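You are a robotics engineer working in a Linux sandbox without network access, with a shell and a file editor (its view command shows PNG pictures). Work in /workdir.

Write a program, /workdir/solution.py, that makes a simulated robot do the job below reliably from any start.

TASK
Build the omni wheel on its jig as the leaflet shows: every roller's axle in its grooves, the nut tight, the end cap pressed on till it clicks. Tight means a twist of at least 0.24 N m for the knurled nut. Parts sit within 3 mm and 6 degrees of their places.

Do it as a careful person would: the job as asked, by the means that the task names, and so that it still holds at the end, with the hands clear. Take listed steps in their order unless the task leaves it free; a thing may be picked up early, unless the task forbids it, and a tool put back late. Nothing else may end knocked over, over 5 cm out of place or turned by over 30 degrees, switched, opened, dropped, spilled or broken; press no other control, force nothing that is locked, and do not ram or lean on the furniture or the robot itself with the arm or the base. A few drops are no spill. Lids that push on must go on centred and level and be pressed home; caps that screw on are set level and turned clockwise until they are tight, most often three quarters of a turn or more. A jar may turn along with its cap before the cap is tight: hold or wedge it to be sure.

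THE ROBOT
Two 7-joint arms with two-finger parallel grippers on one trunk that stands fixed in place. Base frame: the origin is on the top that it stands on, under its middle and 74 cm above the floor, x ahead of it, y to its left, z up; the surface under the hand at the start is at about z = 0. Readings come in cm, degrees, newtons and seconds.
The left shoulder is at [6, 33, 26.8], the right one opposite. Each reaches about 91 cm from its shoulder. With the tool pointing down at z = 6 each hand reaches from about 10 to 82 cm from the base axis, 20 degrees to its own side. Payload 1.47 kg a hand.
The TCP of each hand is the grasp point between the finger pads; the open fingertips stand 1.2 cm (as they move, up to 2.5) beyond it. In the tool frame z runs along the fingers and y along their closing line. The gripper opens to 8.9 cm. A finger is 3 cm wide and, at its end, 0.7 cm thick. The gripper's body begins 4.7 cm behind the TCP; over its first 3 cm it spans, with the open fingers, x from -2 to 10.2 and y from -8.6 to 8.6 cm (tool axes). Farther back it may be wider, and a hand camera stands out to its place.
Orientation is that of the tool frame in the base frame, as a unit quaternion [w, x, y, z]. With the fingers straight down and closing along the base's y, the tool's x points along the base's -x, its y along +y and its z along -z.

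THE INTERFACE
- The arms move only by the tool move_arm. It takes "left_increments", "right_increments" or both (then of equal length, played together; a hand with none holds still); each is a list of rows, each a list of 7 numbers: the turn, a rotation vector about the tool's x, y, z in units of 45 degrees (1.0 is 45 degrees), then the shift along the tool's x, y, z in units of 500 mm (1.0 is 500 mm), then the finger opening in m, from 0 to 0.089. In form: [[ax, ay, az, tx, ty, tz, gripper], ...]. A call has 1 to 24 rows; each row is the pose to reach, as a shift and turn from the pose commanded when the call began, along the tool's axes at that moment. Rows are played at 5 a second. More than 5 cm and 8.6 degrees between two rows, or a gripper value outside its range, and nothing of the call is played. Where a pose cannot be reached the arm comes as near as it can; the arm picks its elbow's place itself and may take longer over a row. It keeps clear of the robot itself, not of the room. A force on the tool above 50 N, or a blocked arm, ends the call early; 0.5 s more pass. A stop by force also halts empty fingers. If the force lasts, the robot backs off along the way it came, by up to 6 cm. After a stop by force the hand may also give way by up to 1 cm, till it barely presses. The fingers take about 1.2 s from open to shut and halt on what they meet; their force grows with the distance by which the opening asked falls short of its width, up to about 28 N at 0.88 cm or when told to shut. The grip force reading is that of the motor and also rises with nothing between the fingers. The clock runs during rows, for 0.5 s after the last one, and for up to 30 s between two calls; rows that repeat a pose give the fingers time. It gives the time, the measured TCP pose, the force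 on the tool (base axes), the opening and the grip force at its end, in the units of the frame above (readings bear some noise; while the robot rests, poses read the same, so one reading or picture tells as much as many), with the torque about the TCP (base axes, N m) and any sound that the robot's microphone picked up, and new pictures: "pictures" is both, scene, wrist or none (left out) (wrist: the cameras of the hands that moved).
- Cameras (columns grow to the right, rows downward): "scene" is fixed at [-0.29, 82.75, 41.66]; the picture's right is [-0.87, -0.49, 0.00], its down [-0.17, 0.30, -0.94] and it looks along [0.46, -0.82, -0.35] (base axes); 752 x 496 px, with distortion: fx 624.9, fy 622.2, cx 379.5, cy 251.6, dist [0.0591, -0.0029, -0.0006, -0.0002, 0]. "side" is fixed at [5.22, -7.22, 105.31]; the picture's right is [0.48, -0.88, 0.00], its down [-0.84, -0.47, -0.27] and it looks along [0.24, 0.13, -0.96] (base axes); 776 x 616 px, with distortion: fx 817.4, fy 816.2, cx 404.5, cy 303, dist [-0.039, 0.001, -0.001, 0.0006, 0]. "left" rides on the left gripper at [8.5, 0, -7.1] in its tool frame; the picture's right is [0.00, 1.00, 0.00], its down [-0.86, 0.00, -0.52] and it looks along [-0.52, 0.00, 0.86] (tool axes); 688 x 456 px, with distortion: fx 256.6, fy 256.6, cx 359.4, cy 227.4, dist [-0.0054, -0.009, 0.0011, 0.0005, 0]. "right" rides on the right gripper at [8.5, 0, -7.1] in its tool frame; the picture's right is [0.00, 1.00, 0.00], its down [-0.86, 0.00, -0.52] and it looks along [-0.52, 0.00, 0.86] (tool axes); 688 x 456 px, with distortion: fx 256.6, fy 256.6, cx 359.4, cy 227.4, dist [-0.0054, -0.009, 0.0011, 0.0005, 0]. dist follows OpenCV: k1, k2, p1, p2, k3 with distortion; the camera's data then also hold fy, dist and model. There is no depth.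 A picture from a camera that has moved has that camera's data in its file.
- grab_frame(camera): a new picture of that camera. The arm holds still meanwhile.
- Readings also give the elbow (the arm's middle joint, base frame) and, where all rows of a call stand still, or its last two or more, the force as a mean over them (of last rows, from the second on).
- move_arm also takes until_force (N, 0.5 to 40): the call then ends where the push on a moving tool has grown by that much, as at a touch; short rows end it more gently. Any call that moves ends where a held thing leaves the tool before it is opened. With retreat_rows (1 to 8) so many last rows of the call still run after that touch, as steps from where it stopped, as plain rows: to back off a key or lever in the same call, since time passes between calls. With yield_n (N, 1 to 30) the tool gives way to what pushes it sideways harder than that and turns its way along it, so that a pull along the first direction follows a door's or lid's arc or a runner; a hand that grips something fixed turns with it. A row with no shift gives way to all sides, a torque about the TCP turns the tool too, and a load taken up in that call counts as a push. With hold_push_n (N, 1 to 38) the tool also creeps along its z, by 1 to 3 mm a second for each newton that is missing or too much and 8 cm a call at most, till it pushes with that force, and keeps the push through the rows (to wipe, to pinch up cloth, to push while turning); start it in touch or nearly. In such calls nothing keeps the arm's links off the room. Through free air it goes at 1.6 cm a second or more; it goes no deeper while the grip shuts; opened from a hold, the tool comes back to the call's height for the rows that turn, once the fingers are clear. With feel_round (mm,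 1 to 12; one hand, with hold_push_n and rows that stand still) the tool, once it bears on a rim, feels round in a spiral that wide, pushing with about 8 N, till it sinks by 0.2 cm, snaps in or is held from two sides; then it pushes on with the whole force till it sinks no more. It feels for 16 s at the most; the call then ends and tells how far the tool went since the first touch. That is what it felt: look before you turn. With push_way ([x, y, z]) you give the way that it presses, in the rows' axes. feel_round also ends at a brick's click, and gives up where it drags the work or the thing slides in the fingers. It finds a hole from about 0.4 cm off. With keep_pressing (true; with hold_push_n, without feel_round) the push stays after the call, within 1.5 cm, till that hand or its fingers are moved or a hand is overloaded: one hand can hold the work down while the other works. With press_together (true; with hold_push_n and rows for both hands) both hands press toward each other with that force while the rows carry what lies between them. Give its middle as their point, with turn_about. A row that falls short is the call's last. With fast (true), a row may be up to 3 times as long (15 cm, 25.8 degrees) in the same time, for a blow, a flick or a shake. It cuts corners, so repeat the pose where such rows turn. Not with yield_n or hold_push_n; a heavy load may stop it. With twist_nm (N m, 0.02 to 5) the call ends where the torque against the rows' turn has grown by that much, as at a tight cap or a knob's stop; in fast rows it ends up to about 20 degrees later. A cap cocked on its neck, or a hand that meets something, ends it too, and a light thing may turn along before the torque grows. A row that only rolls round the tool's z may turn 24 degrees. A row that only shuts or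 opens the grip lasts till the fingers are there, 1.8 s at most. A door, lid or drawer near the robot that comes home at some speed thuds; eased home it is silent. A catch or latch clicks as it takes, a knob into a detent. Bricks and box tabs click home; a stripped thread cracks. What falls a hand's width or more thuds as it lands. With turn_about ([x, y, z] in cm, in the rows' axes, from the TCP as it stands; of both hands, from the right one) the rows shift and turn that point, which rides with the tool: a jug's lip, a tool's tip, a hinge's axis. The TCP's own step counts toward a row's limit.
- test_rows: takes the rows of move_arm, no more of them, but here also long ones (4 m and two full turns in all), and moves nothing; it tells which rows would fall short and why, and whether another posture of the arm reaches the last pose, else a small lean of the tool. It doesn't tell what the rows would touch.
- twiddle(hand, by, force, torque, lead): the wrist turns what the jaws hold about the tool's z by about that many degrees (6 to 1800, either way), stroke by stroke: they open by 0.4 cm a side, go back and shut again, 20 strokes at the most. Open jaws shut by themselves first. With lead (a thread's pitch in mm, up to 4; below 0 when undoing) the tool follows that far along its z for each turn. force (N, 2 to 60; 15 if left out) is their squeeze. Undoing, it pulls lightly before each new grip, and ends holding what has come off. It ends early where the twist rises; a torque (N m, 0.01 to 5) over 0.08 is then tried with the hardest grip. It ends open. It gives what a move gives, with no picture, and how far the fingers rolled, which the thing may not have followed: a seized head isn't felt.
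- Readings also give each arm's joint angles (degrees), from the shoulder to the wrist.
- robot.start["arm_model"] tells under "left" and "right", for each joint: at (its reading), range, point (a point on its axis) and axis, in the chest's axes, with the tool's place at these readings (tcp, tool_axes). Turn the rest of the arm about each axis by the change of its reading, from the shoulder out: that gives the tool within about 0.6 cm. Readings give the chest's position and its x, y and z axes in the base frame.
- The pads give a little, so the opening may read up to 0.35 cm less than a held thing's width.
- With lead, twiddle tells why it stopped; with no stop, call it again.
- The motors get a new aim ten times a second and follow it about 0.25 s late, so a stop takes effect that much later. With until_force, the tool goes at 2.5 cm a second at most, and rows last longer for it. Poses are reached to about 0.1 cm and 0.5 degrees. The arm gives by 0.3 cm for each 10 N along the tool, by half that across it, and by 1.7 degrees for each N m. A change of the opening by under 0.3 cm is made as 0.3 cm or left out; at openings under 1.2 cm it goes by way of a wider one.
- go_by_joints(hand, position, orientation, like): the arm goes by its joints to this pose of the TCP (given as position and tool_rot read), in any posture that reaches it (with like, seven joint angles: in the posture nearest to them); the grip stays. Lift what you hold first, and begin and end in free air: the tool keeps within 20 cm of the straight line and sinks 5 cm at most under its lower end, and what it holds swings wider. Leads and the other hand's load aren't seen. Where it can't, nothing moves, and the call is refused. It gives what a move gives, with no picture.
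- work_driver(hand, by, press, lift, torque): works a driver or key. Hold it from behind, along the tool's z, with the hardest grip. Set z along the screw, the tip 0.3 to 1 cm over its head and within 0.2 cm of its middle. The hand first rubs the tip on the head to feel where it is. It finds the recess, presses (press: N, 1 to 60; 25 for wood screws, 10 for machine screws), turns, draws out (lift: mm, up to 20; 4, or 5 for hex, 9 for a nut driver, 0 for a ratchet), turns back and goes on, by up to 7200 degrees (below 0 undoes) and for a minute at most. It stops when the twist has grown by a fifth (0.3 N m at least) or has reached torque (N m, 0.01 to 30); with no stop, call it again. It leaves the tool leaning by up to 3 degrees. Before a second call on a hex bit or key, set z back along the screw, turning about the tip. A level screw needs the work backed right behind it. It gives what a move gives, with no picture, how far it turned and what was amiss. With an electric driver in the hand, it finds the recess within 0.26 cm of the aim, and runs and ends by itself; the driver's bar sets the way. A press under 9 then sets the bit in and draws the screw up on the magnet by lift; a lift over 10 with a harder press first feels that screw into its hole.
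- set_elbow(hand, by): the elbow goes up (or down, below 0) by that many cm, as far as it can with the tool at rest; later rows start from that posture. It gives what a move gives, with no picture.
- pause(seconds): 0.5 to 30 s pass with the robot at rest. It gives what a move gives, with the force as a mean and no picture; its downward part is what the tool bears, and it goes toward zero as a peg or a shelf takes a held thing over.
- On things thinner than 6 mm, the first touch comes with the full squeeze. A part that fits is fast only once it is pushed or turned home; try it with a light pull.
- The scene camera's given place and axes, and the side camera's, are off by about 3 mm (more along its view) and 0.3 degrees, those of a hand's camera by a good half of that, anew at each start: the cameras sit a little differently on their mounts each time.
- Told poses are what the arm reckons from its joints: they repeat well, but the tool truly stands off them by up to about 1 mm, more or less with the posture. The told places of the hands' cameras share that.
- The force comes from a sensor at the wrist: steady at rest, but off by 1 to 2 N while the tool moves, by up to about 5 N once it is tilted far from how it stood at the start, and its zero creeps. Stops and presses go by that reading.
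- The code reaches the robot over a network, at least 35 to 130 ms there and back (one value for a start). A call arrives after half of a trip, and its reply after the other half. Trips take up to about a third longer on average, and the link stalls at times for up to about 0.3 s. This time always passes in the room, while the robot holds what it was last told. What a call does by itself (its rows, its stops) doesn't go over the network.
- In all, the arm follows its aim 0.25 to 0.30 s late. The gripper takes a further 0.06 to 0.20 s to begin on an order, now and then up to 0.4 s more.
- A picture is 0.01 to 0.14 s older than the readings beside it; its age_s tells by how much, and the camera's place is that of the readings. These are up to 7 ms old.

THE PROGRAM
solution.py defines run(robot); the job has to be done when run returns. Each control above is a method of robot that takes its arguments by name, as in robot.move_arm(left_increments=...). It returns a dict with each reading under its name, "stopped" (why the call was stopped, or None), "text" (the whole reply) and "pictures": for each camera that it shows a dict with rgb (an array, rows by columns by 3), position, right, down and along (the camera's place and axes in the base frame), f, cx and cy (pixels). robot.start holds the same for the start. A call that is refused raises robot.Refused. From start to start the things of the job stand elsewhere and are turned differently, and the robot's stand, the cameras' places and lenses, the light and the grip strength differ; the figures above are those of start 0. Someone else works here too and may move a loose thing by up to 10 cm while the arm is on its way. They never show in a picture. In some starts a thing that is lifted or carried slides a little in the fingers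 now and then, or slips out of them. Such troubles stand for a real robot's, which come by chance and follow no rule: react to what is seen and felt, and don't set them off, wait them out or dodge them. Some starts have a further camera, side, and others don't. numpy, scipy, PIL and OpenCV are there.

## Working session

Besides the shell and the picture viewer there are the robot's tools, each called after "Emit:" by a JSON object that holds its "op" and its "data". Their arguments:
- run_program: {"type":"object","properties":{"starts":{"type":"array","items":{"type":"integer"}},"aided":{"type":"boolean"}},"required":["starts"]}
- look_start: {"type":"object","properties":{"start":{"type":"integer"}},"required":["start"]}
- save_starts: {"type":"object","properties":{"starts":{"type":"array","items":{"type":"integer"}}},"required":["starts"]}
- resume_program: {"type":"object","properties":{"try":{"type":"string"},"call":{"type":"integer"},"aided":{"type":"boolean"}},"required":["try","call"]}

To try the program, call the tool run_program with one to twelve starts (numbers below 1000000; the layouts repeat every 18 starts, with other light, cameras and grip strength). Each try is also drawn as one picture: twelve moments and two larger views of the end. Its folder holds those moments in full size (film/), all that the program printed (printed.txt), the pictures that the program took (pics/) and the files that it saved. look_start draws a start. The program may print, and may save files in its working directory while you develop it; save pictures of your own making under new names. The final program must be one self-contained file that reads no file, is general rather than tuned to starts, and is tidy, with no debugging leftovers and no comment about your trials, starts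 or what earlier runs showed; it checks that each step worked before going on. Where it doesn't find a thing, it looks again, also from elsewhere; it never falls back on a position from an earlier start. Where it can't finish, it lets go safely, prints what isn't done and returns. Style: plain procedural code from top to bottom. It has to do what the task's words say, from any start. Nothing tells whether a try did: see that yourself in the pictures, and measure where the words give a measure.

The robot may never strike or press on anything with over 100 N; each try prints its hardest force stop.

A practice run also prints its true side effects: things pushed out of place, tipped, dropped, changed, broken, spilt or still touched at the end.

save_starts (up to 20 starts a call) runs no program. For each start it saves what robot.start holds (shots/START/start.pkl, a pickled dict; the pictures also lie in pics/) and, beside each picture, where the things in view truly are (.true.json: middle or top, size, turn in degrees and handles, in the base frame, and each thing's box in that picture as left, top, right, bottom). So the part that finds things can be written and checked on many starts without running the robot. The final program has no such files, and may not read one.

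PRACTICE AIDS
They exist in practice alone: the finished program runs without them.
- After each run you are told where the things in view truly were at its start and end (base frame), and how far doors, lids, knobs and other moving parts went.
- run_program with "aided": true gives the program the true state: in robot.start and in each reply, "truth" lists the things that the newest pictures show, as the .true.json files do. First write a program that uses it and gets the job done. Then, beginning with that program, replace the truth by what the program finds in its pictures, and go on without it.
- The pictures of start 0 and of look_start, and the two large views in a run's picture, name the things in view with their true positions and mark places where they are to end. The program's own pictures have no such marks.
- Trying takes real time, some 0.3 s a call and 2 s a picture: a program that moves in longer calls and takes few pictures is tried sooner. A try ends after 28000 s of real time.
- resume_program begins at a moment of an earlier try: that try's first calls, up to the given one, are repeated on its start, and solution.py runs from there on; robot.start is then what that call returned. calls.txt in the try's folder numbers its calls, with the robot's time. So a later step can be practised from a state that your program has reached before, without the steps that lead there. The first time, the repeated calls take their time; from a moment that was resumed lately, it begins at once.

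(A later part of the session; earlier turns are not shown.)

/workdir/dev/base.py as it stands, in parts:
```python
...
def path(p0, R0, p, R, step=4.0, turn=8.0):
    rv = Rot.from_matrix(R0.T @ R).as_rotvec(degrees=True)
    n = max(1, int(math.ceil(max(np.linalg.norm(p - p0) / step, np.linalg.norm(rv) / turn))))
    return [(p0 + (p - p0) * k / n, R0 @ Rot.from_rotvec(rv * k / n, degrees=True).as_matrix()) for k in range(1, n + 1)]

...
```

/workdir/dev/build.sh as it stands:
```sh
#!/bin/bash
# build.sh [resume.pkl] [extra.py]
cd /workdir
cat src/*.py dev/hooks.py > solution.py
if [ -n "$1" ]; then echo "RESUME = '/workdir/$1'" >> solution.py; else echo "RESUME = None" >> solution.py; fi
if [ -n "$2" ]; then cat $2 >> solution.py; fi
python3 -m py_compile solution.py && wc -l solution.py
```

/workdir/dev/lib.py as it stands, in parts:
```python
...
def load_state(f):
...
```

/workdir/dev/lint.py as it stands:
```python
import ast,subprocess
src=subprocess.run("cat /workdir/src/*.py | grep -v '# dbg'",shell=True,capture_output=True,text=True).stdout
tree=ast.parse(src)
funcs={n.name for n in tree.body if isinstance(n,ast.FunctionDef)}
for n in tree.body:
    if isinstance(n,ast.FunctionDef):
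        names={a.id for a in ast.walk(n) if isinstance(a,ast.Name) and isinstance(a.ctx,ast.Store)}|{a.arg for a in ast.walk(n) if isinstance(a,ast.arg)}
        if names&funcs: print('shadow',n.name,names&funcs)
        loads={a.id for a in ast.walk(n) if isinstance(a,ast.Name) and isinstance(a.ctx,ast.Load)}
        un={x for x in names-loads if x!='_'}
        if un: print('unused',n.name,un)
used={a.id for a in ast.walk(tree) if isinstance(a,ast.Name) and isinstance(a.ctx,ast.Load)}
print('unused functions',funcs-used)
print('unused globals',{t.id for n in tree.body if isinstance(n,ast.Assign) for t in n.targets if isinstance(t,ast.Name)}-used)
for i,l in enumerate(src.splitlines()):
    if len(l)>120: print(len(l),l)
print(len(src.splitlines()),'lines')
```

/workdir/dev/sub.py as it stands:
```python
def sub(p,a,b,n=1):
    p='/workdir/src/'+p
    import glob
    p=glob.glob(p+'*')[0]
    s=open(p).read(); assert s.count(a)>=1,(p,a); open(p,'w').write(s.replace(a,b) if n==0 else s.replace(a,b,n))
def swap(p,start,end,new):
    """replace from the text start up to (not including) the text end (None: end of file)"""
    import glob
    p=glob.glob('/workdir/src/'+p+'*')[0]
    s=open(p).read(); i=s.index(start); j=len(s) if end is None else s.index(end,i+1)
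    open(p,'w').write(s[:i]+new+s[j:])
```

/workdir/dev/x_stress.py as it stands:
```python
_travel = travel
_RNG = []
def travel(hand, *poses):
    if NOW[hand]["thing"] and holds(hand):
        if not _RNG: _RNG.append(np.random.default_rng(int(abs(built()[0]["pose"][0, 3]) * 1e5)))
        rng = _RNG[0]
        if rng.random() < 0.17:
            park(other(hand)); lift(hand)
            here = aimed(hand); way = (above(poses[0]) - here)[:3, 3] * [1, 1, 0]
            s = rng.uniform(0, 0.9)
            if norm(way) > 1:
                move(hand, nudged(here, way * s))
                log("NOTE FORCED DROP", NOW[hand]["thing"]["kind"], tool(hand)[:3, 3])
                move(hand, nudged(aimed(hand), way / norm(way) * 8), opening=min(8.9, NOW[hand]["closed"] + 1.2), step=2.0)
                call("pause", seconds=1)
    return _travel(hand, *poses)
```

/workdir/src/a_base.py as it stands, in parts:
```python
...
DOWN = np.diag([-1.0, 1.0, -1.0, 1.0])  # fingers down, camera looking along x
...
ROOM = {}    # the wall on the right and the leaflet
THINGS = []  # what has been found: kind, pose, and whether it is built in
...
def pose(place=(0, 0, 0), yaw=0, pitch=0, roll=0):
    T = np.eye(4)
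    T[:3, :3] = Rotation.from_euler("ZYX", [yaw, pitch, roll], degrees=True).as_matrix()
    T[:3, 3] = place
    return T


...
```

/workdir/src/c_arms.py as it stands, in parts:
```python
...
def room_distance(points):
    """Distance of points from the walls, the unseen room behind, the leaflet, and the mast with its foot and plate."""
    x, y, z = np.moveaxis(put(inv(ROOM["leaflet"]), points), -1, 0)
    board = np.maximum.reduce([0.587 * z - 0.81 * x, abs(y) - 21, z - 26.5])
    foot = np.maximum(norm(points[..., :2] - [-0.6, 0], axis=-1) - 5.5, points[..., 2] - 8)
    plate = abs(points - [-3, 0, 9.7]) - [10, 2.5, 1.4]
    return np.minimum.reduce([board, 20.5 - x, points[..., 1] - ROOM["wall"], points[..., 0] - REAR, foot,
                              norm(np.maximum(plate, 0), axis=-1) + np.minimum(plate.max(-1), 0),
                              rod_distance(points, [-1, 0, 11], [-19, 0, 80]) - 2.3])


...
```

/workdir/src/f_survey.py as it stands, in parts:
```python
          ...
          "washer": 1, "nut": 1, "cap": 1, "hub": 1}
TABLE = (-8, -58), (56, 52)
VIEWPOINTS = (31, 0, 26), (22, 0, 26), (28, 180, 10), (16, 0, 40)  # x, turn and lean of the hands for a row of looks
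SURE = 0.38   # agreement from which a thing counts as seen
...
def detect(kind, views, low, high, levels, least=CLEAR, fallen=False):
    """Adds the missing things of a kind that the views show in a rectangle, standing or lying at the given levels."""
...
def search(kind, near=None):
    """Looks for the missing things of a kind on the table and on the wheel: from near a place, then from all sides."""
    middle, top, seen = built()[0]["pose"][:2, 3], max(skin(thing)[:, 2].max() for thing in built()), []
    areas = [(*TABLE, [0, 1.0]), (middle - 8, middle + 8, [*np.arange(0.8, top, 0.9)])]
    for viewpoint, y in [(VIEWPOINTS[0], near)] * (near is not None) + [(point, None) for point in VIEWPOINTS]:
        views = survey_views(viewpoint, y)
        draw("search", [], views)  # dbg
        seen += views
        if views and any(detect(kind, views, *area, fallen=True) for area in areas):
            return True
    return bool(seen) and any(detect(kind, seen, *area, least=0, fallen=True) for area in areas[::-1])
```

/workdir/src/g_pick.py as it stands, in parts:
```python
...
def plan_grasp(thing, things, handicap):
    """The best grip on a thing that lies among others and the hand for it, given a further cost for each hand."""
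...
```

View /workdir/pics/a.png

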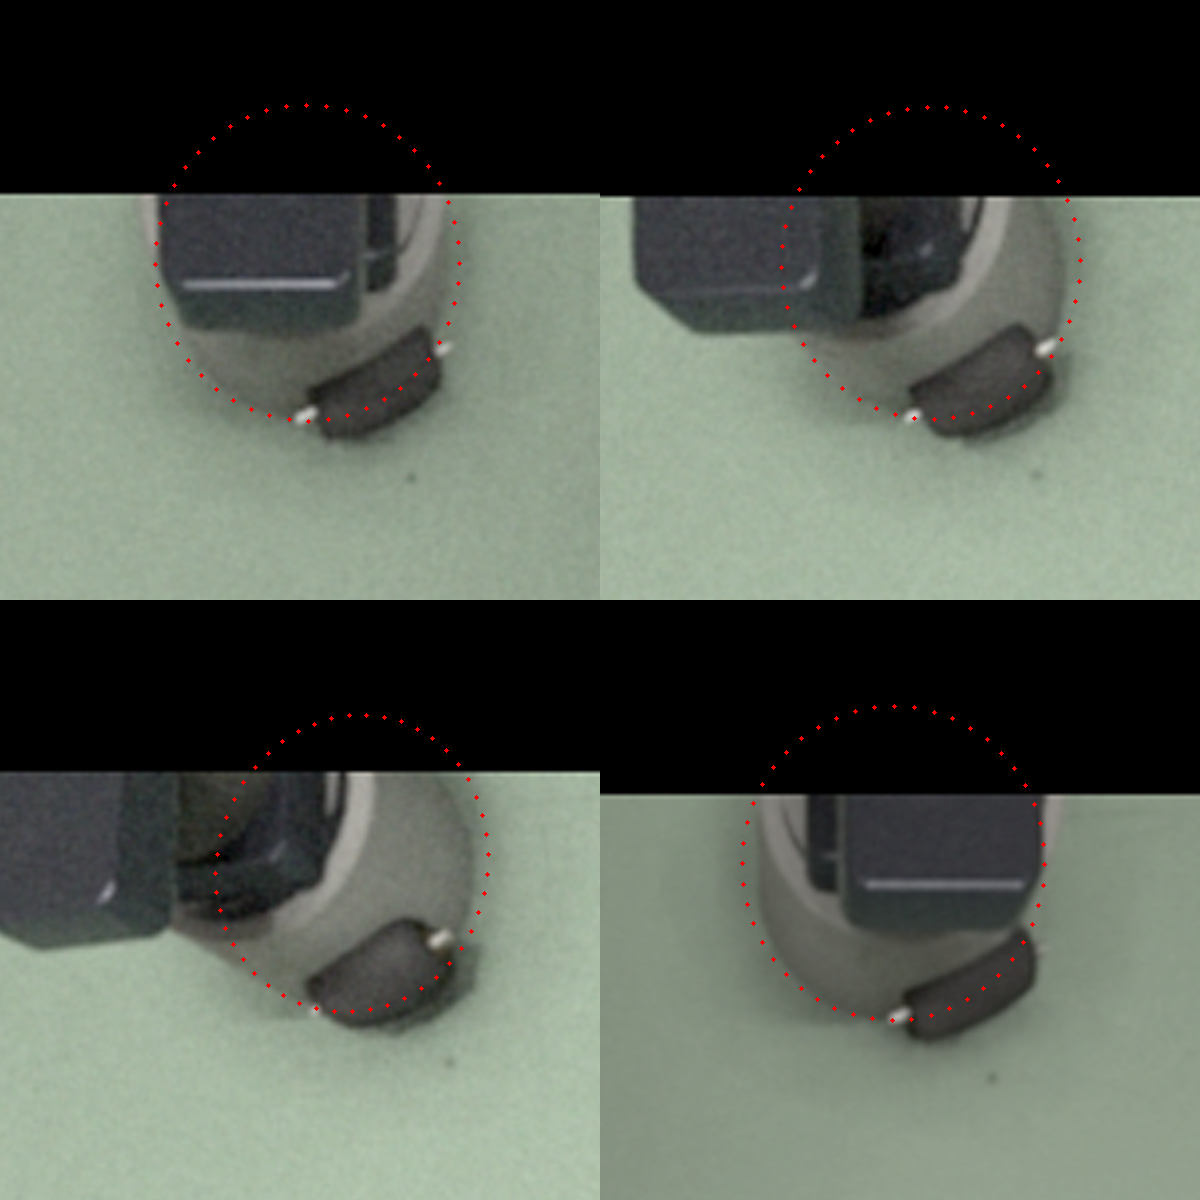

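```bash
cd /workdir && sed -i 's/\[-0.6, 0\], axis=-1) - 5.5/[-0.6, 0], axis=-1) - 5.0/' src/c_arms.py && cd dev && cat > t13.py <<'EOF'
from lib import *
import lib
lib.log=lambda *a: None
load_state('036_start100/c047.pkl')
THINGS[:]=[t for t in THINGS if t['kind'] in ('jig',)]
def test(name,x,y,yaw):
    t={'kind':'roller','pose':pose([x,y,1.39],yaw)}
    p=plan_grasp(t,THINGS,{})
    e=p['hand'] and Rotation.from_matrix((inv(t["pose"]) @ p['tool'] @ DOWN)[:3, :3]).as_euler("ZYX", degrees=True).round()
    print('%s (%.1f %.1f y%.0f) cost %.0f %s %s'%(name,x,y,yaw,p['cost'],p['hand'],e),flush=True)
part=int(sys.argv[1])
if part==0:
    test('real',4.37,2.45,115)
    for a in (0,30,60,90,120): test('foot',-0.6+5.6*math.cos(math.radians(a)),5.6*math.sin(math.radians(a)),a+90)
    for x,y in ((-4.7,6.9),(-5,12),(-5,20),(0,12),(0,20),(-5,-12),(-5,-20)):
        for yaw in (0,90): test('rear',x,y,yaw)
    for x in (15,25,35,45,55): test('wall',x,ROOM['wall']+1.4,0)
else:
    for s in (1,-1):
        for a in (0,-45,-90,45):
            for r in (7.9,9.5):
                test('base',6+r*math.cos(math.radians(a)),s*(33+r*math.sin(math.radians(a))),s*a+90)
    L=ROOM['leaflet'][:2,3]
    for y in (-15,0,15): test('leaflet',L[0]-1.2,L[1]+y,90)
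    for x,y in ((55,32),(62,35),(66,35),(55,-25),(66,-25),(66,-45),(40,50),(25,55),(55,55),(40,65)): test('far',x,y,30)
EOF
export OMP_NUM_THREADS=1 OPENBLAS_NUM_THREADS=1; (python3 t13.py 0 > /tmp/a.txt 2>&1 & python3 t13.py 1 > /tmp/b.txt 2>&1; wait); paste /tmp/a.txt /tmp/b.txt | column -t -s$'\t'
```

```text
bash: column: command not found
```

```bash
cat /tmp/a.txt /tmp/b.txt
```

```text
Traceback (most recent call last):
  File "/workdir/dev/t13.py", line 4, in <module>
    load_state('036_start100/c047.pkl')
    ~~~~~~~~~~^^^^^^^^^^^^^^^^^^^^^^^^^
  File "/workdir/dev/lib.py", line 33, in load_state
    d=pickle.load(open(f if f.startswith('/') else '/workdir/runs/'+f,'rb')); s=d.get('state',d)
                  ~~~~^^^^^^^^^^^^^^^^^^^^^^^^^^^^^^^^^^^^^^^^^^^^^^^^^^^^^
FileNotFoundError: [Errno 2] No such file or directory: '/workdir/runs/036_start100/c047.pkl'
Traceback (most recent call last):
  File "/workdir/dev/t13.py", line 4, in <module>
    load_state('036_start100/c047.pkl')
    ~~~~~~~~~~^^^^^^^^^^^^^^^^^^^^^^^^^
  File "/workdir/dev/lib.py", line 33, in load_state
    d=pickle.load(open(f if f.startswith('/') else '/workdir/runs/'+f,'rb')); s=d.get('state',d)
                  ~~~~^^^^^^^^^^^^^^^^^^^^^^^^^^^^^^^^^^^^^^^^^^^^^^^^^^^^^
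FileNotFoundError: [Errno 2] No such file or directory: '/workdir/runs/036_start100/c047.pkl'
```

```bash
cd /workdir/dev; sed -i 's/036_start100/033_start64/' t13.py; export OMP_NUM_THREADS=1 OPENBLAS_NUM_THREADS=1; time (python3 t13.py 0 > /tmp/a.txt 2>&1 & python3 t13.py 1 > /tmp/b.txt 2>&1; wait); cat /tmp/a.txt /tmp/b.txt
```

```text
real (4.4 2.5 y115) cost 139 right [ 90. -45.   0.]
foot (5.0 0.0 y90) cost 132 right [ 90. -45.   0.]
foot (4.2 2.8 y120) cost 142 right [ 90. -45.   0.]
foot (2.2 4.8 y150) cost 108 right [ 90. -30.  -0.]
foot (-0.6 5.6 y180) cost 107 right [ 90. -15.   0.]
foot (-3.4 4.8 y210) cost 136 right [ 90. -30.  -0.]
rear (-4.7 6.9 y0) cost 90 right [  0.   0. -24.]
rear (-4.7 6.9 y90) cost 73 right [180. -15.   0.]
rear (-5.0 12.0 y0) cost 16 right [  0.   0. -12.]
rear (-5.0 12.0 y90) cost 20 left [180.   0.  12.]
rear (-5.0 20.0 y0) cost 26 right [ 0.  0. 12.]
rear (-5.0 20.0 y90) cost 22 right [0. 0. 0.]
rear (0.0 12.0 y0) cost 18 right [  0.   0. -12.]
rear (0.0 12.0 y90) cost 15 right [180.   0.   0.]
rear (0.0 20.0 y0) cost 61 right [ 0.  0. 24.]
rear (0.0 20.0 y90) cost 42 right [  0.   0. -12.]
rear (-5.0 -12.0 y0) cost 18 left [ 0.  0. 12.]
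rear (-5.0 -12.0 y90) cost 21 right [  0.   0. -12.]
rear (-5.0 -20.0 y0) cost 29 left [  0.   0. -12.]
rear (-5.0 -20.0 y90) cost 22 left [180.   0.   0.]
wall (15.0 -52.8 y0) cost 400 None None
wall (25.0 -52.8 y0) cost 400 None None
wall (35.0 -52.8 y0) cost 164 right [-90. -45.  -0.]
wall (45.0 -52.8 y0) cost 164 right [-90. -45.  -0.]
wall (55.0 -52.8 y0) cost 166 right [-90. -45.  -0.]
base (13.9 33.0 y90) cost 137 left [ 90. -45.   0.]
base (15.5 33.0 y90) cost 105 left [ 90. -30.  -0.]
base (11.6 27.4 y45) cost 136 left [ 90. -45.   0.]
base (12.7 26.3 y45) cost 106 left [ 90. -30.  -0.]
base (6.0 25.1 y0) cost 137 left [ 90. -45.   0.]
base (6.0 23.5 y0) cost 106 left [ 90. -30.  -0.]
base (11.6 38.6 y135) cost 138 left [ 90. -45.   0.]
base (12.7 39.7 y135) cost 120 left [ 90. -45.   0.]
base (13.9 -33.0 y90) cost 135 right [ 90. -45.   0.]
base (15.5 -33.0 y90) cost 117 right [ 90. -45.   0.]
base (11.6 -27.4 y135) cost 135 right [ 90. -45.   0.]
base (12.7 -26.3 y135) cost 116 right [ 90. -45.   0.]
base (6.0 -25.1 y180) cost 135 right [ 90. -45.   0.]
base (6.0 -23.5 y180) cost 106 right [ 90. -30.  -0.]
base (11.6 -38.6 y45) cost 400 None None
base (12.7 -39.7 y45) cost 133 right [180. -45. -12.]
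leaflet (47.0 -9.8 y90) cost 66 right [180.   0.  24.]
leaflet (47.0 5.2 y90) cost 67 right [180.   0.  24.]
leaflet (47.0 20.2 y90) cost 68 left [  0.   0. -24.]
far (55.0 32.0 y30) cost 25 left [  0.   0. -12.]
far (62.0 35.0 y30) cost 20 left [  0.   0. -12.]
far (66.0 35.0 y30) cost 123 left [ -0. -15. -12.]
far (55.0 -25.0 y30) cost 11 right [0. 0. 0.]
far (66.0 -25.0 y30) cost 110 right [  0. -30.   0.]
far (66.0 -45.0 y30) cost 127 right [ -0. -15. -12.]
far (40.0 50.0 y30) cost 11 left [0. 0. 0.]
far (25.0 55.0 y30) cost 12 left [180.   0.   0.]
far (55.0 55.0 y30) cost 14 left [180.   0.   0.]
far (40.0 65.0 y30) cost 12 left [180.   0.   0.]
real	6m58.851s
user	7m23.043s
sys	0m0.598s
```

```bash
cd /workdir && python3 - <<'EOF'
import sys; sys.path.insert(0,'dev')
from sub import *
sub('f_','''TABLE = (-8, -58), (56, 52)
''','''TABLE = (-3, -58), (56, 52)
OUTSKIRTS = [((-9, -68), (-1, 75)), ((-3, 50), (68, 75)), ((54, -68), (68, 52)), ((-3, -68), (56, -56))]
''')
sub('f_','''    areas = [(*TABLE, [0, 1.0]), (middle - 8, middle + 8, [*np.arange(0.8, top, 0.9)])]
''','''    areas = [(*TABLE, [0, 1.0]), (middle - 8, middle + 8, [*np.arange(0.8, top, 0.9)])]
    outskirts = [(*strip, [0]) for strip in OUTSKIRTS]
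''')
sub('f_','''        if views and any(detect(kind, views, *area, fallen=True) for area in areas):
            return True
    return bool(seen) and any(detect(kind, seen, *area, least=0, fallen=True) for area in areas[::-1])''','''        if views and any(detect(kind, views, *area, fallen=True) for area in areas + outskirts * (y is None)):
            return True
    return bool(seen) and any(detect(kind, seen, *area, least=0, fallen=True) for area in areas[::-1] + outskirts)''')
EOF
python3 dev/lint.py; sed -i 's/rng.random() < 0.17/rng.random() < 0.14/' dev/x_stress.py; dev/build.sh "" dev/x_stress.py
```

```text
unused functions {'run'}
unused globals set()
1665 lines
1814 solution.py
```

Emit:
{"op": "run_program", "data": {"starts": [140,141,142,143,144,145,146,147], "aided": true}}

```text
start 140: the program ran to its end; ended at 1289 s after 646 calls; force stops 0; side effects: none; picture: runs/038_start140/film.png
truly, at the start (base frame, cm): drive hub middle [44.6, 9.2, 4.5], turned -99.0 degrees; inner spider middle [15.1, -9.8, 0.8], turned -54.0 degrees; middle spider middle [39.8, -12.8, 1.5], turned -90.0 degrees; outer spider middle [22.5, -34.6, 0.5], turned -39.0 degrees; clamp washer middle [44.3, 26.2, 1.2], turned -107.0 degrees; roller middle [24.4, 37.3, 2.0], turned -96.0 degrees; roller middle [24.0, 32.7, 2.0], turned -96.0 degrees; roller middle [38.6, 9.4, 1.4], turned -7.0 degrees; roller middle [23.1, 23.6, 2.0], turned -96.0 degrees; roller middle [20.7, 10.9, 1.4], turned 31.0 degrees; roller middle [13.7, 18.9, 1.4], turned -103.0 degrees; roller middle [36.0, 19.2, 1.9], turned 14.0 degrees; roller middle [13.9, 8.0, 1.4], turned 49.0 degrees; knurled nut middle [43.7, 36.9, 0.7], turned -71.0 degrees; end cap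 middle [42.0, -1.3, 0.8], turned 70.0 degrees; roller holder middle [34.5, 27.2, 1.1], turned -80.0 degrees
truly, at the end (base frame, cm): drive hub middle [29.0, 5.5, 7.3], turned -90.0 degrees; inner spider middle [29.0, 5.5, 4.2], turned -1.0 degrees; middle spider middle [29.0, 5.5, 6.5], turned -91.0 degrees; outer spider middle [29.0, 5.5, 8.4], turned 89.0 degrees; clamp washer middle [29.1, 5.5, 9.1], turned 23.0 degrees; roller middle [32.5, 8.9, 7.8], turned -136.0 degrees; roller middle [33.9, 5.3, 4.9], turned 179.0 degrees; roller middle [29.1, 10.3, 4.9], turned 89.0 degrees; roller middle [24.1, 5.6, 4.9], turned -1.0 degrees; roller middle [25.5, 2.1, 7.8], turned -136.0 degrees; roller middle [29.0, 0.6, 4.9], turned -91.0 degrees; roller middle [25.6, 9.0, 7.8], turned 134.0 degrees; roller middle [32.4, 2.1, 7.8], turned -46.0 degrees; knurled nut middle [29.0, 5.5, 10.0], turned -161.0 degrees; end cap middle [29.0, 5.5, 11.8], turned 69.0 degrees; roller holder middle [34.5, 27.2, 1.1], turned -80.0 degrees
The wheel is built.

start 141: the program ran to its end; ended at 1644 s after 781 calls; force stops 0; side effects: ow hub was dropped, not set down; ow inner was dropped, not set down; picture: runs/038_start141/film.png
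truly, at the start (base frame, cm): drive hub middle [38.4, 13.5, 4.5], turned -82.0 degrees; inner spider middle [18.0, -17.2, 0.8], turned -76.0 degrees; middle spider middle [34.2, -14.0, 1.5], turned -92.0 degrees; outer spider middle [22.9, -37.0, 0.5], turned -141.0 degrees; clamp washer middle [38.3, 20.9, 1.2], turned -95.0 degrees; roller middle [4.9, 13.6, 1.4], turned 8.0 degrees; roller middle [19.5, 23.3, 2.0], turned -90.0 degrees; roller middle [18.8, 2.2, 2.2], turned 162.0 degrees; roller middle [11.4, -6.2, 1.4], turned -131.0 degrees; roller middle [27.7, 27.7, 2.0], turned -82.0 degrees; roller middle [28.4, 23.2, 2.0], turned -82.0 degrees; roller middle [29.0, 18.6, 2.0], turned -82.0 degrees; roller middle [29.3, 9.8, 1.4], turned 20.0 degrees; knurled nut middle [39.9, 31.2, 0.7], turned -94.0 degrees; end cap middle [36.2, -0.9, 0.8], turned -38.0 degrees; leaflet middle [53.2, -1.2, 13.3], turned -89.0 degrees
truly, at the end (base frame, cm): drive hub middle [24.0, 0.5, 7.3], turned 90.0 degrees; inner spider middle [24.0, 0.5, 4.2], turned 0.0 degrees; middle spider middle [23.9, 0.6, 6.5], turned 0.0 degrees; outer spider middle [23.9, 0.5, 8.4], turned -91.0 degrees; clamp washer middle [24.0, 0.6, 9.1], turned 96.0 degrees; roller middle [20.5, -2.9, 7.8], turned 45.0 degrees; roller middle [27.3, -2.9, 7.8], turned -46.0 degrees; roller middle [19.2, 0.6, 4.9], turned 180.0 degrees; roller middle [24.0, 5.3, 4.9], turned -90.0 degrees; roller middle [27.5, 3.9, 7.8], turned -135.0 degrees; roller middle [20.6, 4.0, 7.8], turned -46.0 degrees; roller middle [28.9, 0.5, 4.9], turned 0.0 degrees; roller middle [24.0, -4.3, 4.9], turned 90.0 degrees; knurled nut middle [24.0, 0.5, 10.0], turned -160.0 degrees; end cap middle [24.0, 0.5, 11.8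], turned -39.0 degrees; roller holder middle [28.7, 20.9, 1.1], turned -82.0 degrees
The wheel is built.

start 142: the program ran to its end; ended at 1187 s after 562 calls; force stops 0; side effects: none; picture: runs/038_start142/film.png
truly, at the start (base frame, cm): drive hub middle [37.0, 12.9, 4.5], turned -85.0 degrees; inner spider middle [19.7, -15.9, 0.8], turned -66.0 degrees; middle spider middle [35.5, -14.5, 1.5], turned -90.0 degrees; outer spider middle [22.3, -35.9, 0.5], turned -163.0 degrees; clamp washer middle [37.0, 21.6, 1.2], turned -113.0 degrees; roller middle [2.9, 14.6, 1.4], turned -24.0 degrees; roller middle [20.6, 24.2, 2.0], turned -86.0 degrees; roller middle [20.9, 19.6, 2.0], turned -86.0 degrees; roller middle [28.8, -3.6, 2.2], turned 134.0 degrees; roller middle [38.6, 0.4, 1.4], turned 166.0 degrees; roller middle [21.4, 4.0, 2.2], turned 155.0 degrees; roller middle [12.2, 12.5, 1.4], turned 163.0 degrees; roller middle [28.5, 7.8, 1.5], turned 166.0 degrees; knurled nut middle [44.1, 29.6, 0.7], turned -100.0 degrees; end cap middle [40.2, 7.2, 0.8], turned -40.0 degrees; leaflet middle [53.2, -3.7, 13.3], turned -90.0 degrees
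truly, at the end (base frame, cm): drive hub middle [24.0, 0.5, 7.3], turned -88.0 degrees; inner spider middle [24.0, 0.5, 4.2], turned -90.0 degrees; middle spider middle [24.0, 0.5, 6.5], turned -90.0 degrees; outer spider middle [24.0, 0.5, 8.4], turned -90.0 degrees; clamp washer middle [23.9, 0.5, 9.1], turned 63.0 degrees; roller middle [27.4, -3.0, 7.8], turned 135.0 degrees; roller middle [20.6, 3.9, 7.8], turned -45.0 degrees; roller middle [27.5, 3.8, 7.8], turned -135.0 degrees; roller middle [28.8, 0.5, 4.9], turned -180.0 degrees; roller middle [24.1, 5.3, 4.9], turned 90.0 degrees; roller middle [20.6, -3.0, 7.8], turned -135.0 degrees; roller middle [19.2, 0.5, 4.9], turned -180.0 degrees; roller middle [24.0, -4.4, 4.9], turned -90.0 degrees; knurled nut middle [24.0, 0.5, 10.0], turned -161.0 degrees; end cap middle [24.0, 0.5, 11.8], turned -85.0 degrees; washer rest middle [37.0, 21.6, 0.9], turned -113.0 degrees
The wheel is built.

start 143: the program ran to its end; ended at 1477 s after 864 calls; force stops 0; side effects: none; picture: runs/038_start143/film.png
truly, at the start (base frame, cm): drive hub middle [41.0, 14.9, 4.5], turned 30.0 degrees; inner spider middle [19.9, -12.2, 0.8], turned 127.0 degrees; middle spider middle [40.0, -16.3, 1.5], turned -176.0 degrees; outer spider middle [39.2, -35.9, 0.5], turned -116.0 degrees; clamp washer middle [43.9, 30.1, 1.2], turned -94.0 degrees; roller middle [26.5, 32.8, 2.0], turned -91.0 degrees; roller middle [14.1, 24.7, 1.4], turned 178.0 degrees; roller middle [13.7, 0.6, 1.4], turned 9.0 degrees; roller middle [30.6, 10.4, 2.2], turned -8.0 degrees; roller middle [35.4, 36.4, 2.0], turned -87.0 degrees; roller middle [35.7, 31.8, 2.0], turned -87.0 degrees; roller middle [24.2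, 5.0, 2.2], turned 19.0 degrees; roller middle [35.5, 24.9, 1.9], turned 8.0 degrees; knurled nut middle [31.1, -5.5, 0.7], turned 171.0 degrees; end cap middle [17.3, 6.8, 0.8], turned -25.0 degrees; washer rest middle [43.9, 30.1, 0.9], turned -94.0 degrees
truly, at the end (base frame, cm): drive hub middle [29.0, 5.5, 7.3], turned -3.0 degrees; inner spider middle [29.0, 5.4, 4.2], turned 177.0 degrees; middle spider middle [40.0, -16.3, 1.5], turned -176.0 degrees; outer spider middle [39.2, -35.9, 0.5], turned -116.0 degrees; clamp washer middle [43.9, 30.1, 1.2], turned -94.0 degrees; roller middle [26.5, 32.8, 2.0], turned -91.0 degrees; roller middle [14.1, 24.7, 1.4], turned 178.0 degrees; roller middle [13.7, 0.6, 1.4], turned 9.0 degrees; roller middle [29.3, 10.3, 5.5], turned 73.0 degrees; roller middle [35.4, 36.4, 2.0], turned -87.0 degrees; roller middle [35.7, 31.8, 2.0], turned -87.0 degrees; roller middle [38.9, -5.0, 1.4], turned 84.0 degrees; roller middle [35.5, 24.9, 1.9], turned 8.0 degrees; knurled nut middle [31.1, -5.5, 0.7], turned 171.0 degrees; end cap middle [17.3, 6.8, 0.8], turned -25.0 degrees; roller holder middle [35.8, 29.5, 1.1], turned -87.0 degrees
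Stopped: the roller could not be built in
Not built in: roller, roller, roller, roller, middle spider, roller, roller, roller, roller, outer spider, washer, nut, cap

start 144: the program ran to its end; ended at 702 s after 257 calls; force stops 0; side effects: none; picture: runs/038_start144/film.png
truly, at the start (base frame, cm): drive hub middle [40.3, 11.0, 4.5], turned -108.0 degrees; inner spider middle [15.8, -6.8, 0.8], turned -14.0 degrees; middle spider middle [40.5, -10.9, 1.5], turned -90.0 degrees; outer spider middle [32.1, -28.8, 0.5], turned -17.0 degrees; clamp washer middle [43.6, 19.7, 1.2], turned -107.0 degrees; roller middle [24.8, 35.6, 2.0], turned -95.0 degrees; roller middle [22.8, 18.2, 1.5], turned 19.0 degrees; roller middle [5.7, 13.7, 1.4], turned 14.0 degrees; roller middle [45.3, 1.1, 1.4], turned 1.0 degrees; roller middle [31.8, 12.9, 1.4], turned 98.0 degrees; roller middle [35.5, 27.9, 2.0], turned -93.0 degrees; roller middle [35.2, 23.3, 2.0], turned -93.0 degrees; roller middle [20.7, 3.6, 1.4], turned 70.0 degrees; knurled nut middle [49.8, 32.0, 0.7], turned -73.0 degrees; end cap middle [31.4, -6.0, 0.8], turned -104.0 degrees; washer rest middle [43.6, 19.7, 0.9], turned -107.0 degrees
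truly, at the end (base frame, cm): drive hub middle [47.3, 3.2, 1.5], turned -160.0 degrees; inner spider middle [15.8, -6.8, 0.8], turned -14.0 degrees; middle spider middle [40.5, -10.9, 1.5], turned -90.0 degrees; outer spider middle [32.1, -28.8, 0.5], turned -17.0 degrees; clamp washer middle [43.6, 19.7, 1.2], turned -107.0 degrees; roller middle [24.8, 35.6, 2.0], turned -95.0 degrees; roller middle [22.8, 18.2, 1.5], turned 19.0 degrees; roller middle [5.7, 13.7, 1.4], turned 14.0 degrees; roller middle [42.2, -0.2, 1.4], turned -157.0 degrees; roller middle [42.2, 23.1, 1.4], turned -37.0 degrees; roller middle [35.5, 27.9, 2.0], turned -93.0 degrees; roller middle [35.2, 23.3, 2.0], turned -93.0 degrees; roller middle [26.1, -9.9, 1.4], turned 90.0 degrees; knurled nut middle [49.8, 32.0, 0.7], turned -73.0 degrees; end cap middle [31.4, -6.0, 0.8], turned -104.0 degrees; roller holder middle [35.3, 25.6, 1.1], turned -93.0 degrees
Stopped: the hub could not be built in
Not built in: hub, inner spider, roller, roller, roller, roller, middle spider, roller, roller, roller, roller, outer spider, washer, nut, cap

start 145: the program ran to its end; ended at 1394 s after 771 calls; force stops 0; side effects: none; picture: runs/038_start145/film.png
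truly, at the start (base frame, cm): drive hub middle [44.0, 10.7, 4.5], turned -87.0 degrees; inner spider middle [22.5, -14.8, 0.8], turned 34.0 degrees; middle spider middle [40.9, -14.2, 1.5], turned -91.0 degrees; outer spider middle [20.8, -31.8, 0.5], turned -178.0 degrees; clamp washer middle [45.1, 18.3, 1.2], turned -82.0 degrees; roller middle [25.3, 29.6, 2.0], turned -90.0 degrees; roller middle [25.3, 25.0, 2.0], turned -90.0 degrees; roller middle [16.4, 0.9, 1.4], turned -71.0 degrees; roller middle [25.1, 12.3, 1.5], turned 38.0 degrees; roller middle [34.7, 29.7, 2.0], turned -89.0 degrees; roller middle [36.0, 8.1, 1.4], turned 147.0 degrees; roller middle [8.8, 8.6, 1.4], turned 12.0 degrees; roller middle [24.7, 3.3, 2.2], turned 96.0 degrees; knurled nut middle [42.7, 30.3, 0.7], turned -119.0 degrees; end cap middle [39.5, -2.3, 0.8], turned 50.0 degrees; leaflet middle [58.4, 0.5, 13.3], turned -90.0 degrees
truly, at the end (base frame, cm): drive hub middle [29.0, 0.5, 7.3], turned -89.0 degrees; inner spider middle [29.1, 0.4, 4.2], turned 91.0 degrees; middle spider middle [29.1, 0.5, 6.5], turned -89.0 degrees; outer spider middle [29.0, 0.4, 8.5], turned 91.0 degrees; clamp washer middle [29.0, 0.4, 9.1], turned -126.0 degrees; roller middle [32.5, 3.9, 7.8], turned -134.0 degrees; roller middle [32.5, -2.9, 7.8], turned 136.0 degrees; roller middle [24.2, 0.3, 4.9], turned 1.0 degrees; roller middle [29.2, -4.4, 4.9], turned 91.0 degrees; roller middle [25.6, 3.9, 7.8], turned -44.0 degrees; roller middle [29.0, 5.3, 4.9], turned 91.0 degrees; roller middle [33.9, 0.5, 4.9], turned 1.0 degrees; roller middle [25.6, -3.0, 7.8], turned -134.0 degrees; knurled nut middle [30.3, 3.1, 9.8], turned -116.0 degrees; end cap middle [39.5, -2.3, 0.8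], turned 50.0 degrees; roller holder middle [34.8, 22.8, 1.1], turned -89.0 degrees
Stopped: the nut is not to be found
Not built in: nut, cap

start 146: the program ran to its end; ended at 1376 s after 667 calls; force stops 0; side effects: none; picture: runs/038_start146/film.png
truly, at the start (base frame, cm): drive hub middle [12.4, 20.0, 4.5], turned -24.0 degrees; inner spider middle [16.0, -11.1, 0.8], turned -34.0 degrees; middle spider middle [40.5, -9.5, 1.5], turned -90.0 degrees; outer spider middle [24.8, -33.1, 0.5], turned -27.0 degrees; clamp washer middle [42.6, 22.8, 1.2], turned -81.0 degrees; roller middle [33.7, 2.5, 2.2], turned 106.0 degrees; roller middle [42.8, 10.9, 1.4], turned -169.0 degrees; roller middle [15.7, 12.5, 1.4], turned 72.0 degrees; roller middle [22.0, 21.7, 2.0], turned -87.0 degrees; roller middle [38.1, 14.1, 1.4], turned 58.0 degrees; roller middle [34.8, 30.3, 2.0], turned -98.0 degrees; roller middle [25.4, 9.8, 2.2], turned 147.0 degrees; roller middle [33.6, 21.2, 2.0], turned -98.0 degrees; knurled nut middle [43.0, 35.2, 0.7], turned -97.0 degrees; end cap middle [39.7, 2.6, 0.8], turned -81.0 degrees; roller holder middle [34.5, 28.0, 1.1], turned -98.0 degrees
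truly, at the end (base frame, cm): drive hub middle [29.0, 5.5, 7.3], turned 1.0 degrees; inner spider middle [29.0, 5.4, 4.2], turned 0.0 degrees; middle spider middle [29.0, 5.5, 6.5], turned -90.0 degrees; outer spider middle [29.0, 5.5, 8.4], turned -90.0 degrees; clamp washer middle [29.0, 5.6, 9.1], turned 21.0 degrees; roller middle [25.6, 2.1, 7.8], turned 45.0 degrees; roller middle [24.2, 5.4, 4.9], turned -180.0 degrees; roller middle [29.1, 0.6, 4.9], turned 90.0 degrees; roller middle [32.5, 8.9, 7.8], turned -135.0 degrees; roller middle [29.1, 10.3, 4.9], turned 90.0 degrees; roller middle [25.6, 8.9, 7.8], turned -45.0 degrees; roller middle [32.4, 2.1, 7.8], turned 135.0 degrees; roller middle [33.9, 5.4, 4.9], turned 0.0 degrees; knurled nut middle [29.0, 5.5, 10.0], turned -160.0 degrees; end cap middle [29.0, 5.5, 11.8], turned -80.0 degrees; roller holder middle [34.5, 28.0, 1.1], turned -98.0 degrees
The wheel is built.

start 147: the program ran to its end; ended at 1399 s after 675 calls; force stops 0; side effects: none; picture: runs/038_start147/film.png
truly, at the start (base frame, cm): drive hub middle [42.2, 12.0, 4.5], turned 8.0 degrees; inner spider middle [19.2, -14.8, 0.8], turned -87.0 degrees; middle spider middle [38.1, -7.5, 1.5], turned -75.0 degrees; outer spider middle [37.4, -28.8, 0.5], turned -21.0 degrees; clamp washer middle [44.6, 19.2, 1.2], turned -93.0 degrees; roller middle [24.5, 32.9, 2.0], turned -90.0 degrees; roller middle [15.3, 13.9, 1.4], turned -3.0 degrees; roller middle [24.5, 23.7, 2.0], turned -90.0 degrees; roller middle [21.2, -5.4, 1.4], turned 57.0 degrees; roller middle [34.3, 12.1, 1.8], turned 177.0 degrees; roller middle [35.6, 31.2, 2.0], turned -95.0 degrees; roller middle [14.9, -3.9, 1.4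], turned 62.0 degrees; roller middle [24.6, 13.5, 1.4], turned -78.0 degrees; knurled nut middle [44.4, 25.5, 0.7], turned -89.0 degrees; end cap middle [9.1, 15.2, 0.8], turned 89.0 degrees; washer rest middle [44.6, 19.2, 0.9], turned -93.0 degrees
truly, at the end (base frame, cm): drive hub middle [29.0, 5.5, 7.3], turned 1.0 degrees; inner spider middle [29.0, 5.5, 4.2], turned -90.0 degrees; middle spider middle [29.0, 5.5, 6.5], turned -90.0 degrees; outer spider middle [29.0, 5.5, 8.4], turned 0.0 degrees; clamp washer middle [28.9, 5.6, 9.1], turned -26.0 degrees; roller middle [32.5, 2.1, 7.8], turned -45.0 degrees; roller middle [24.1, 5.5, 4.9], turned -180.0 degrees; roller middle [32.5, 8.9, 7.8], turned -135.0 degrees; roller middle [33.8, 5.5, 4.9], turned -180.0 degrees; roller middle [29.0, 10.3, 4.9], turned -90.0 degrees; roller middle [25.6, 2.0, 7.8], turned -135.0 degrees; roller middle [29.0, 0.6, 4.9], turned 90.0 degrees; roller middle [25.6, 8.9, 7.8], turned -45.0 degrees; knurled nut middle [29.0, 5.5, 10.0], turned -165.0 degrees; end cap middle [29.0, 5.5, 11.8], turned 90.0 degrees; roller holder middle [35.4, 28.9, 1.1], turned -95.0 degrees
The wheel is built.
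```

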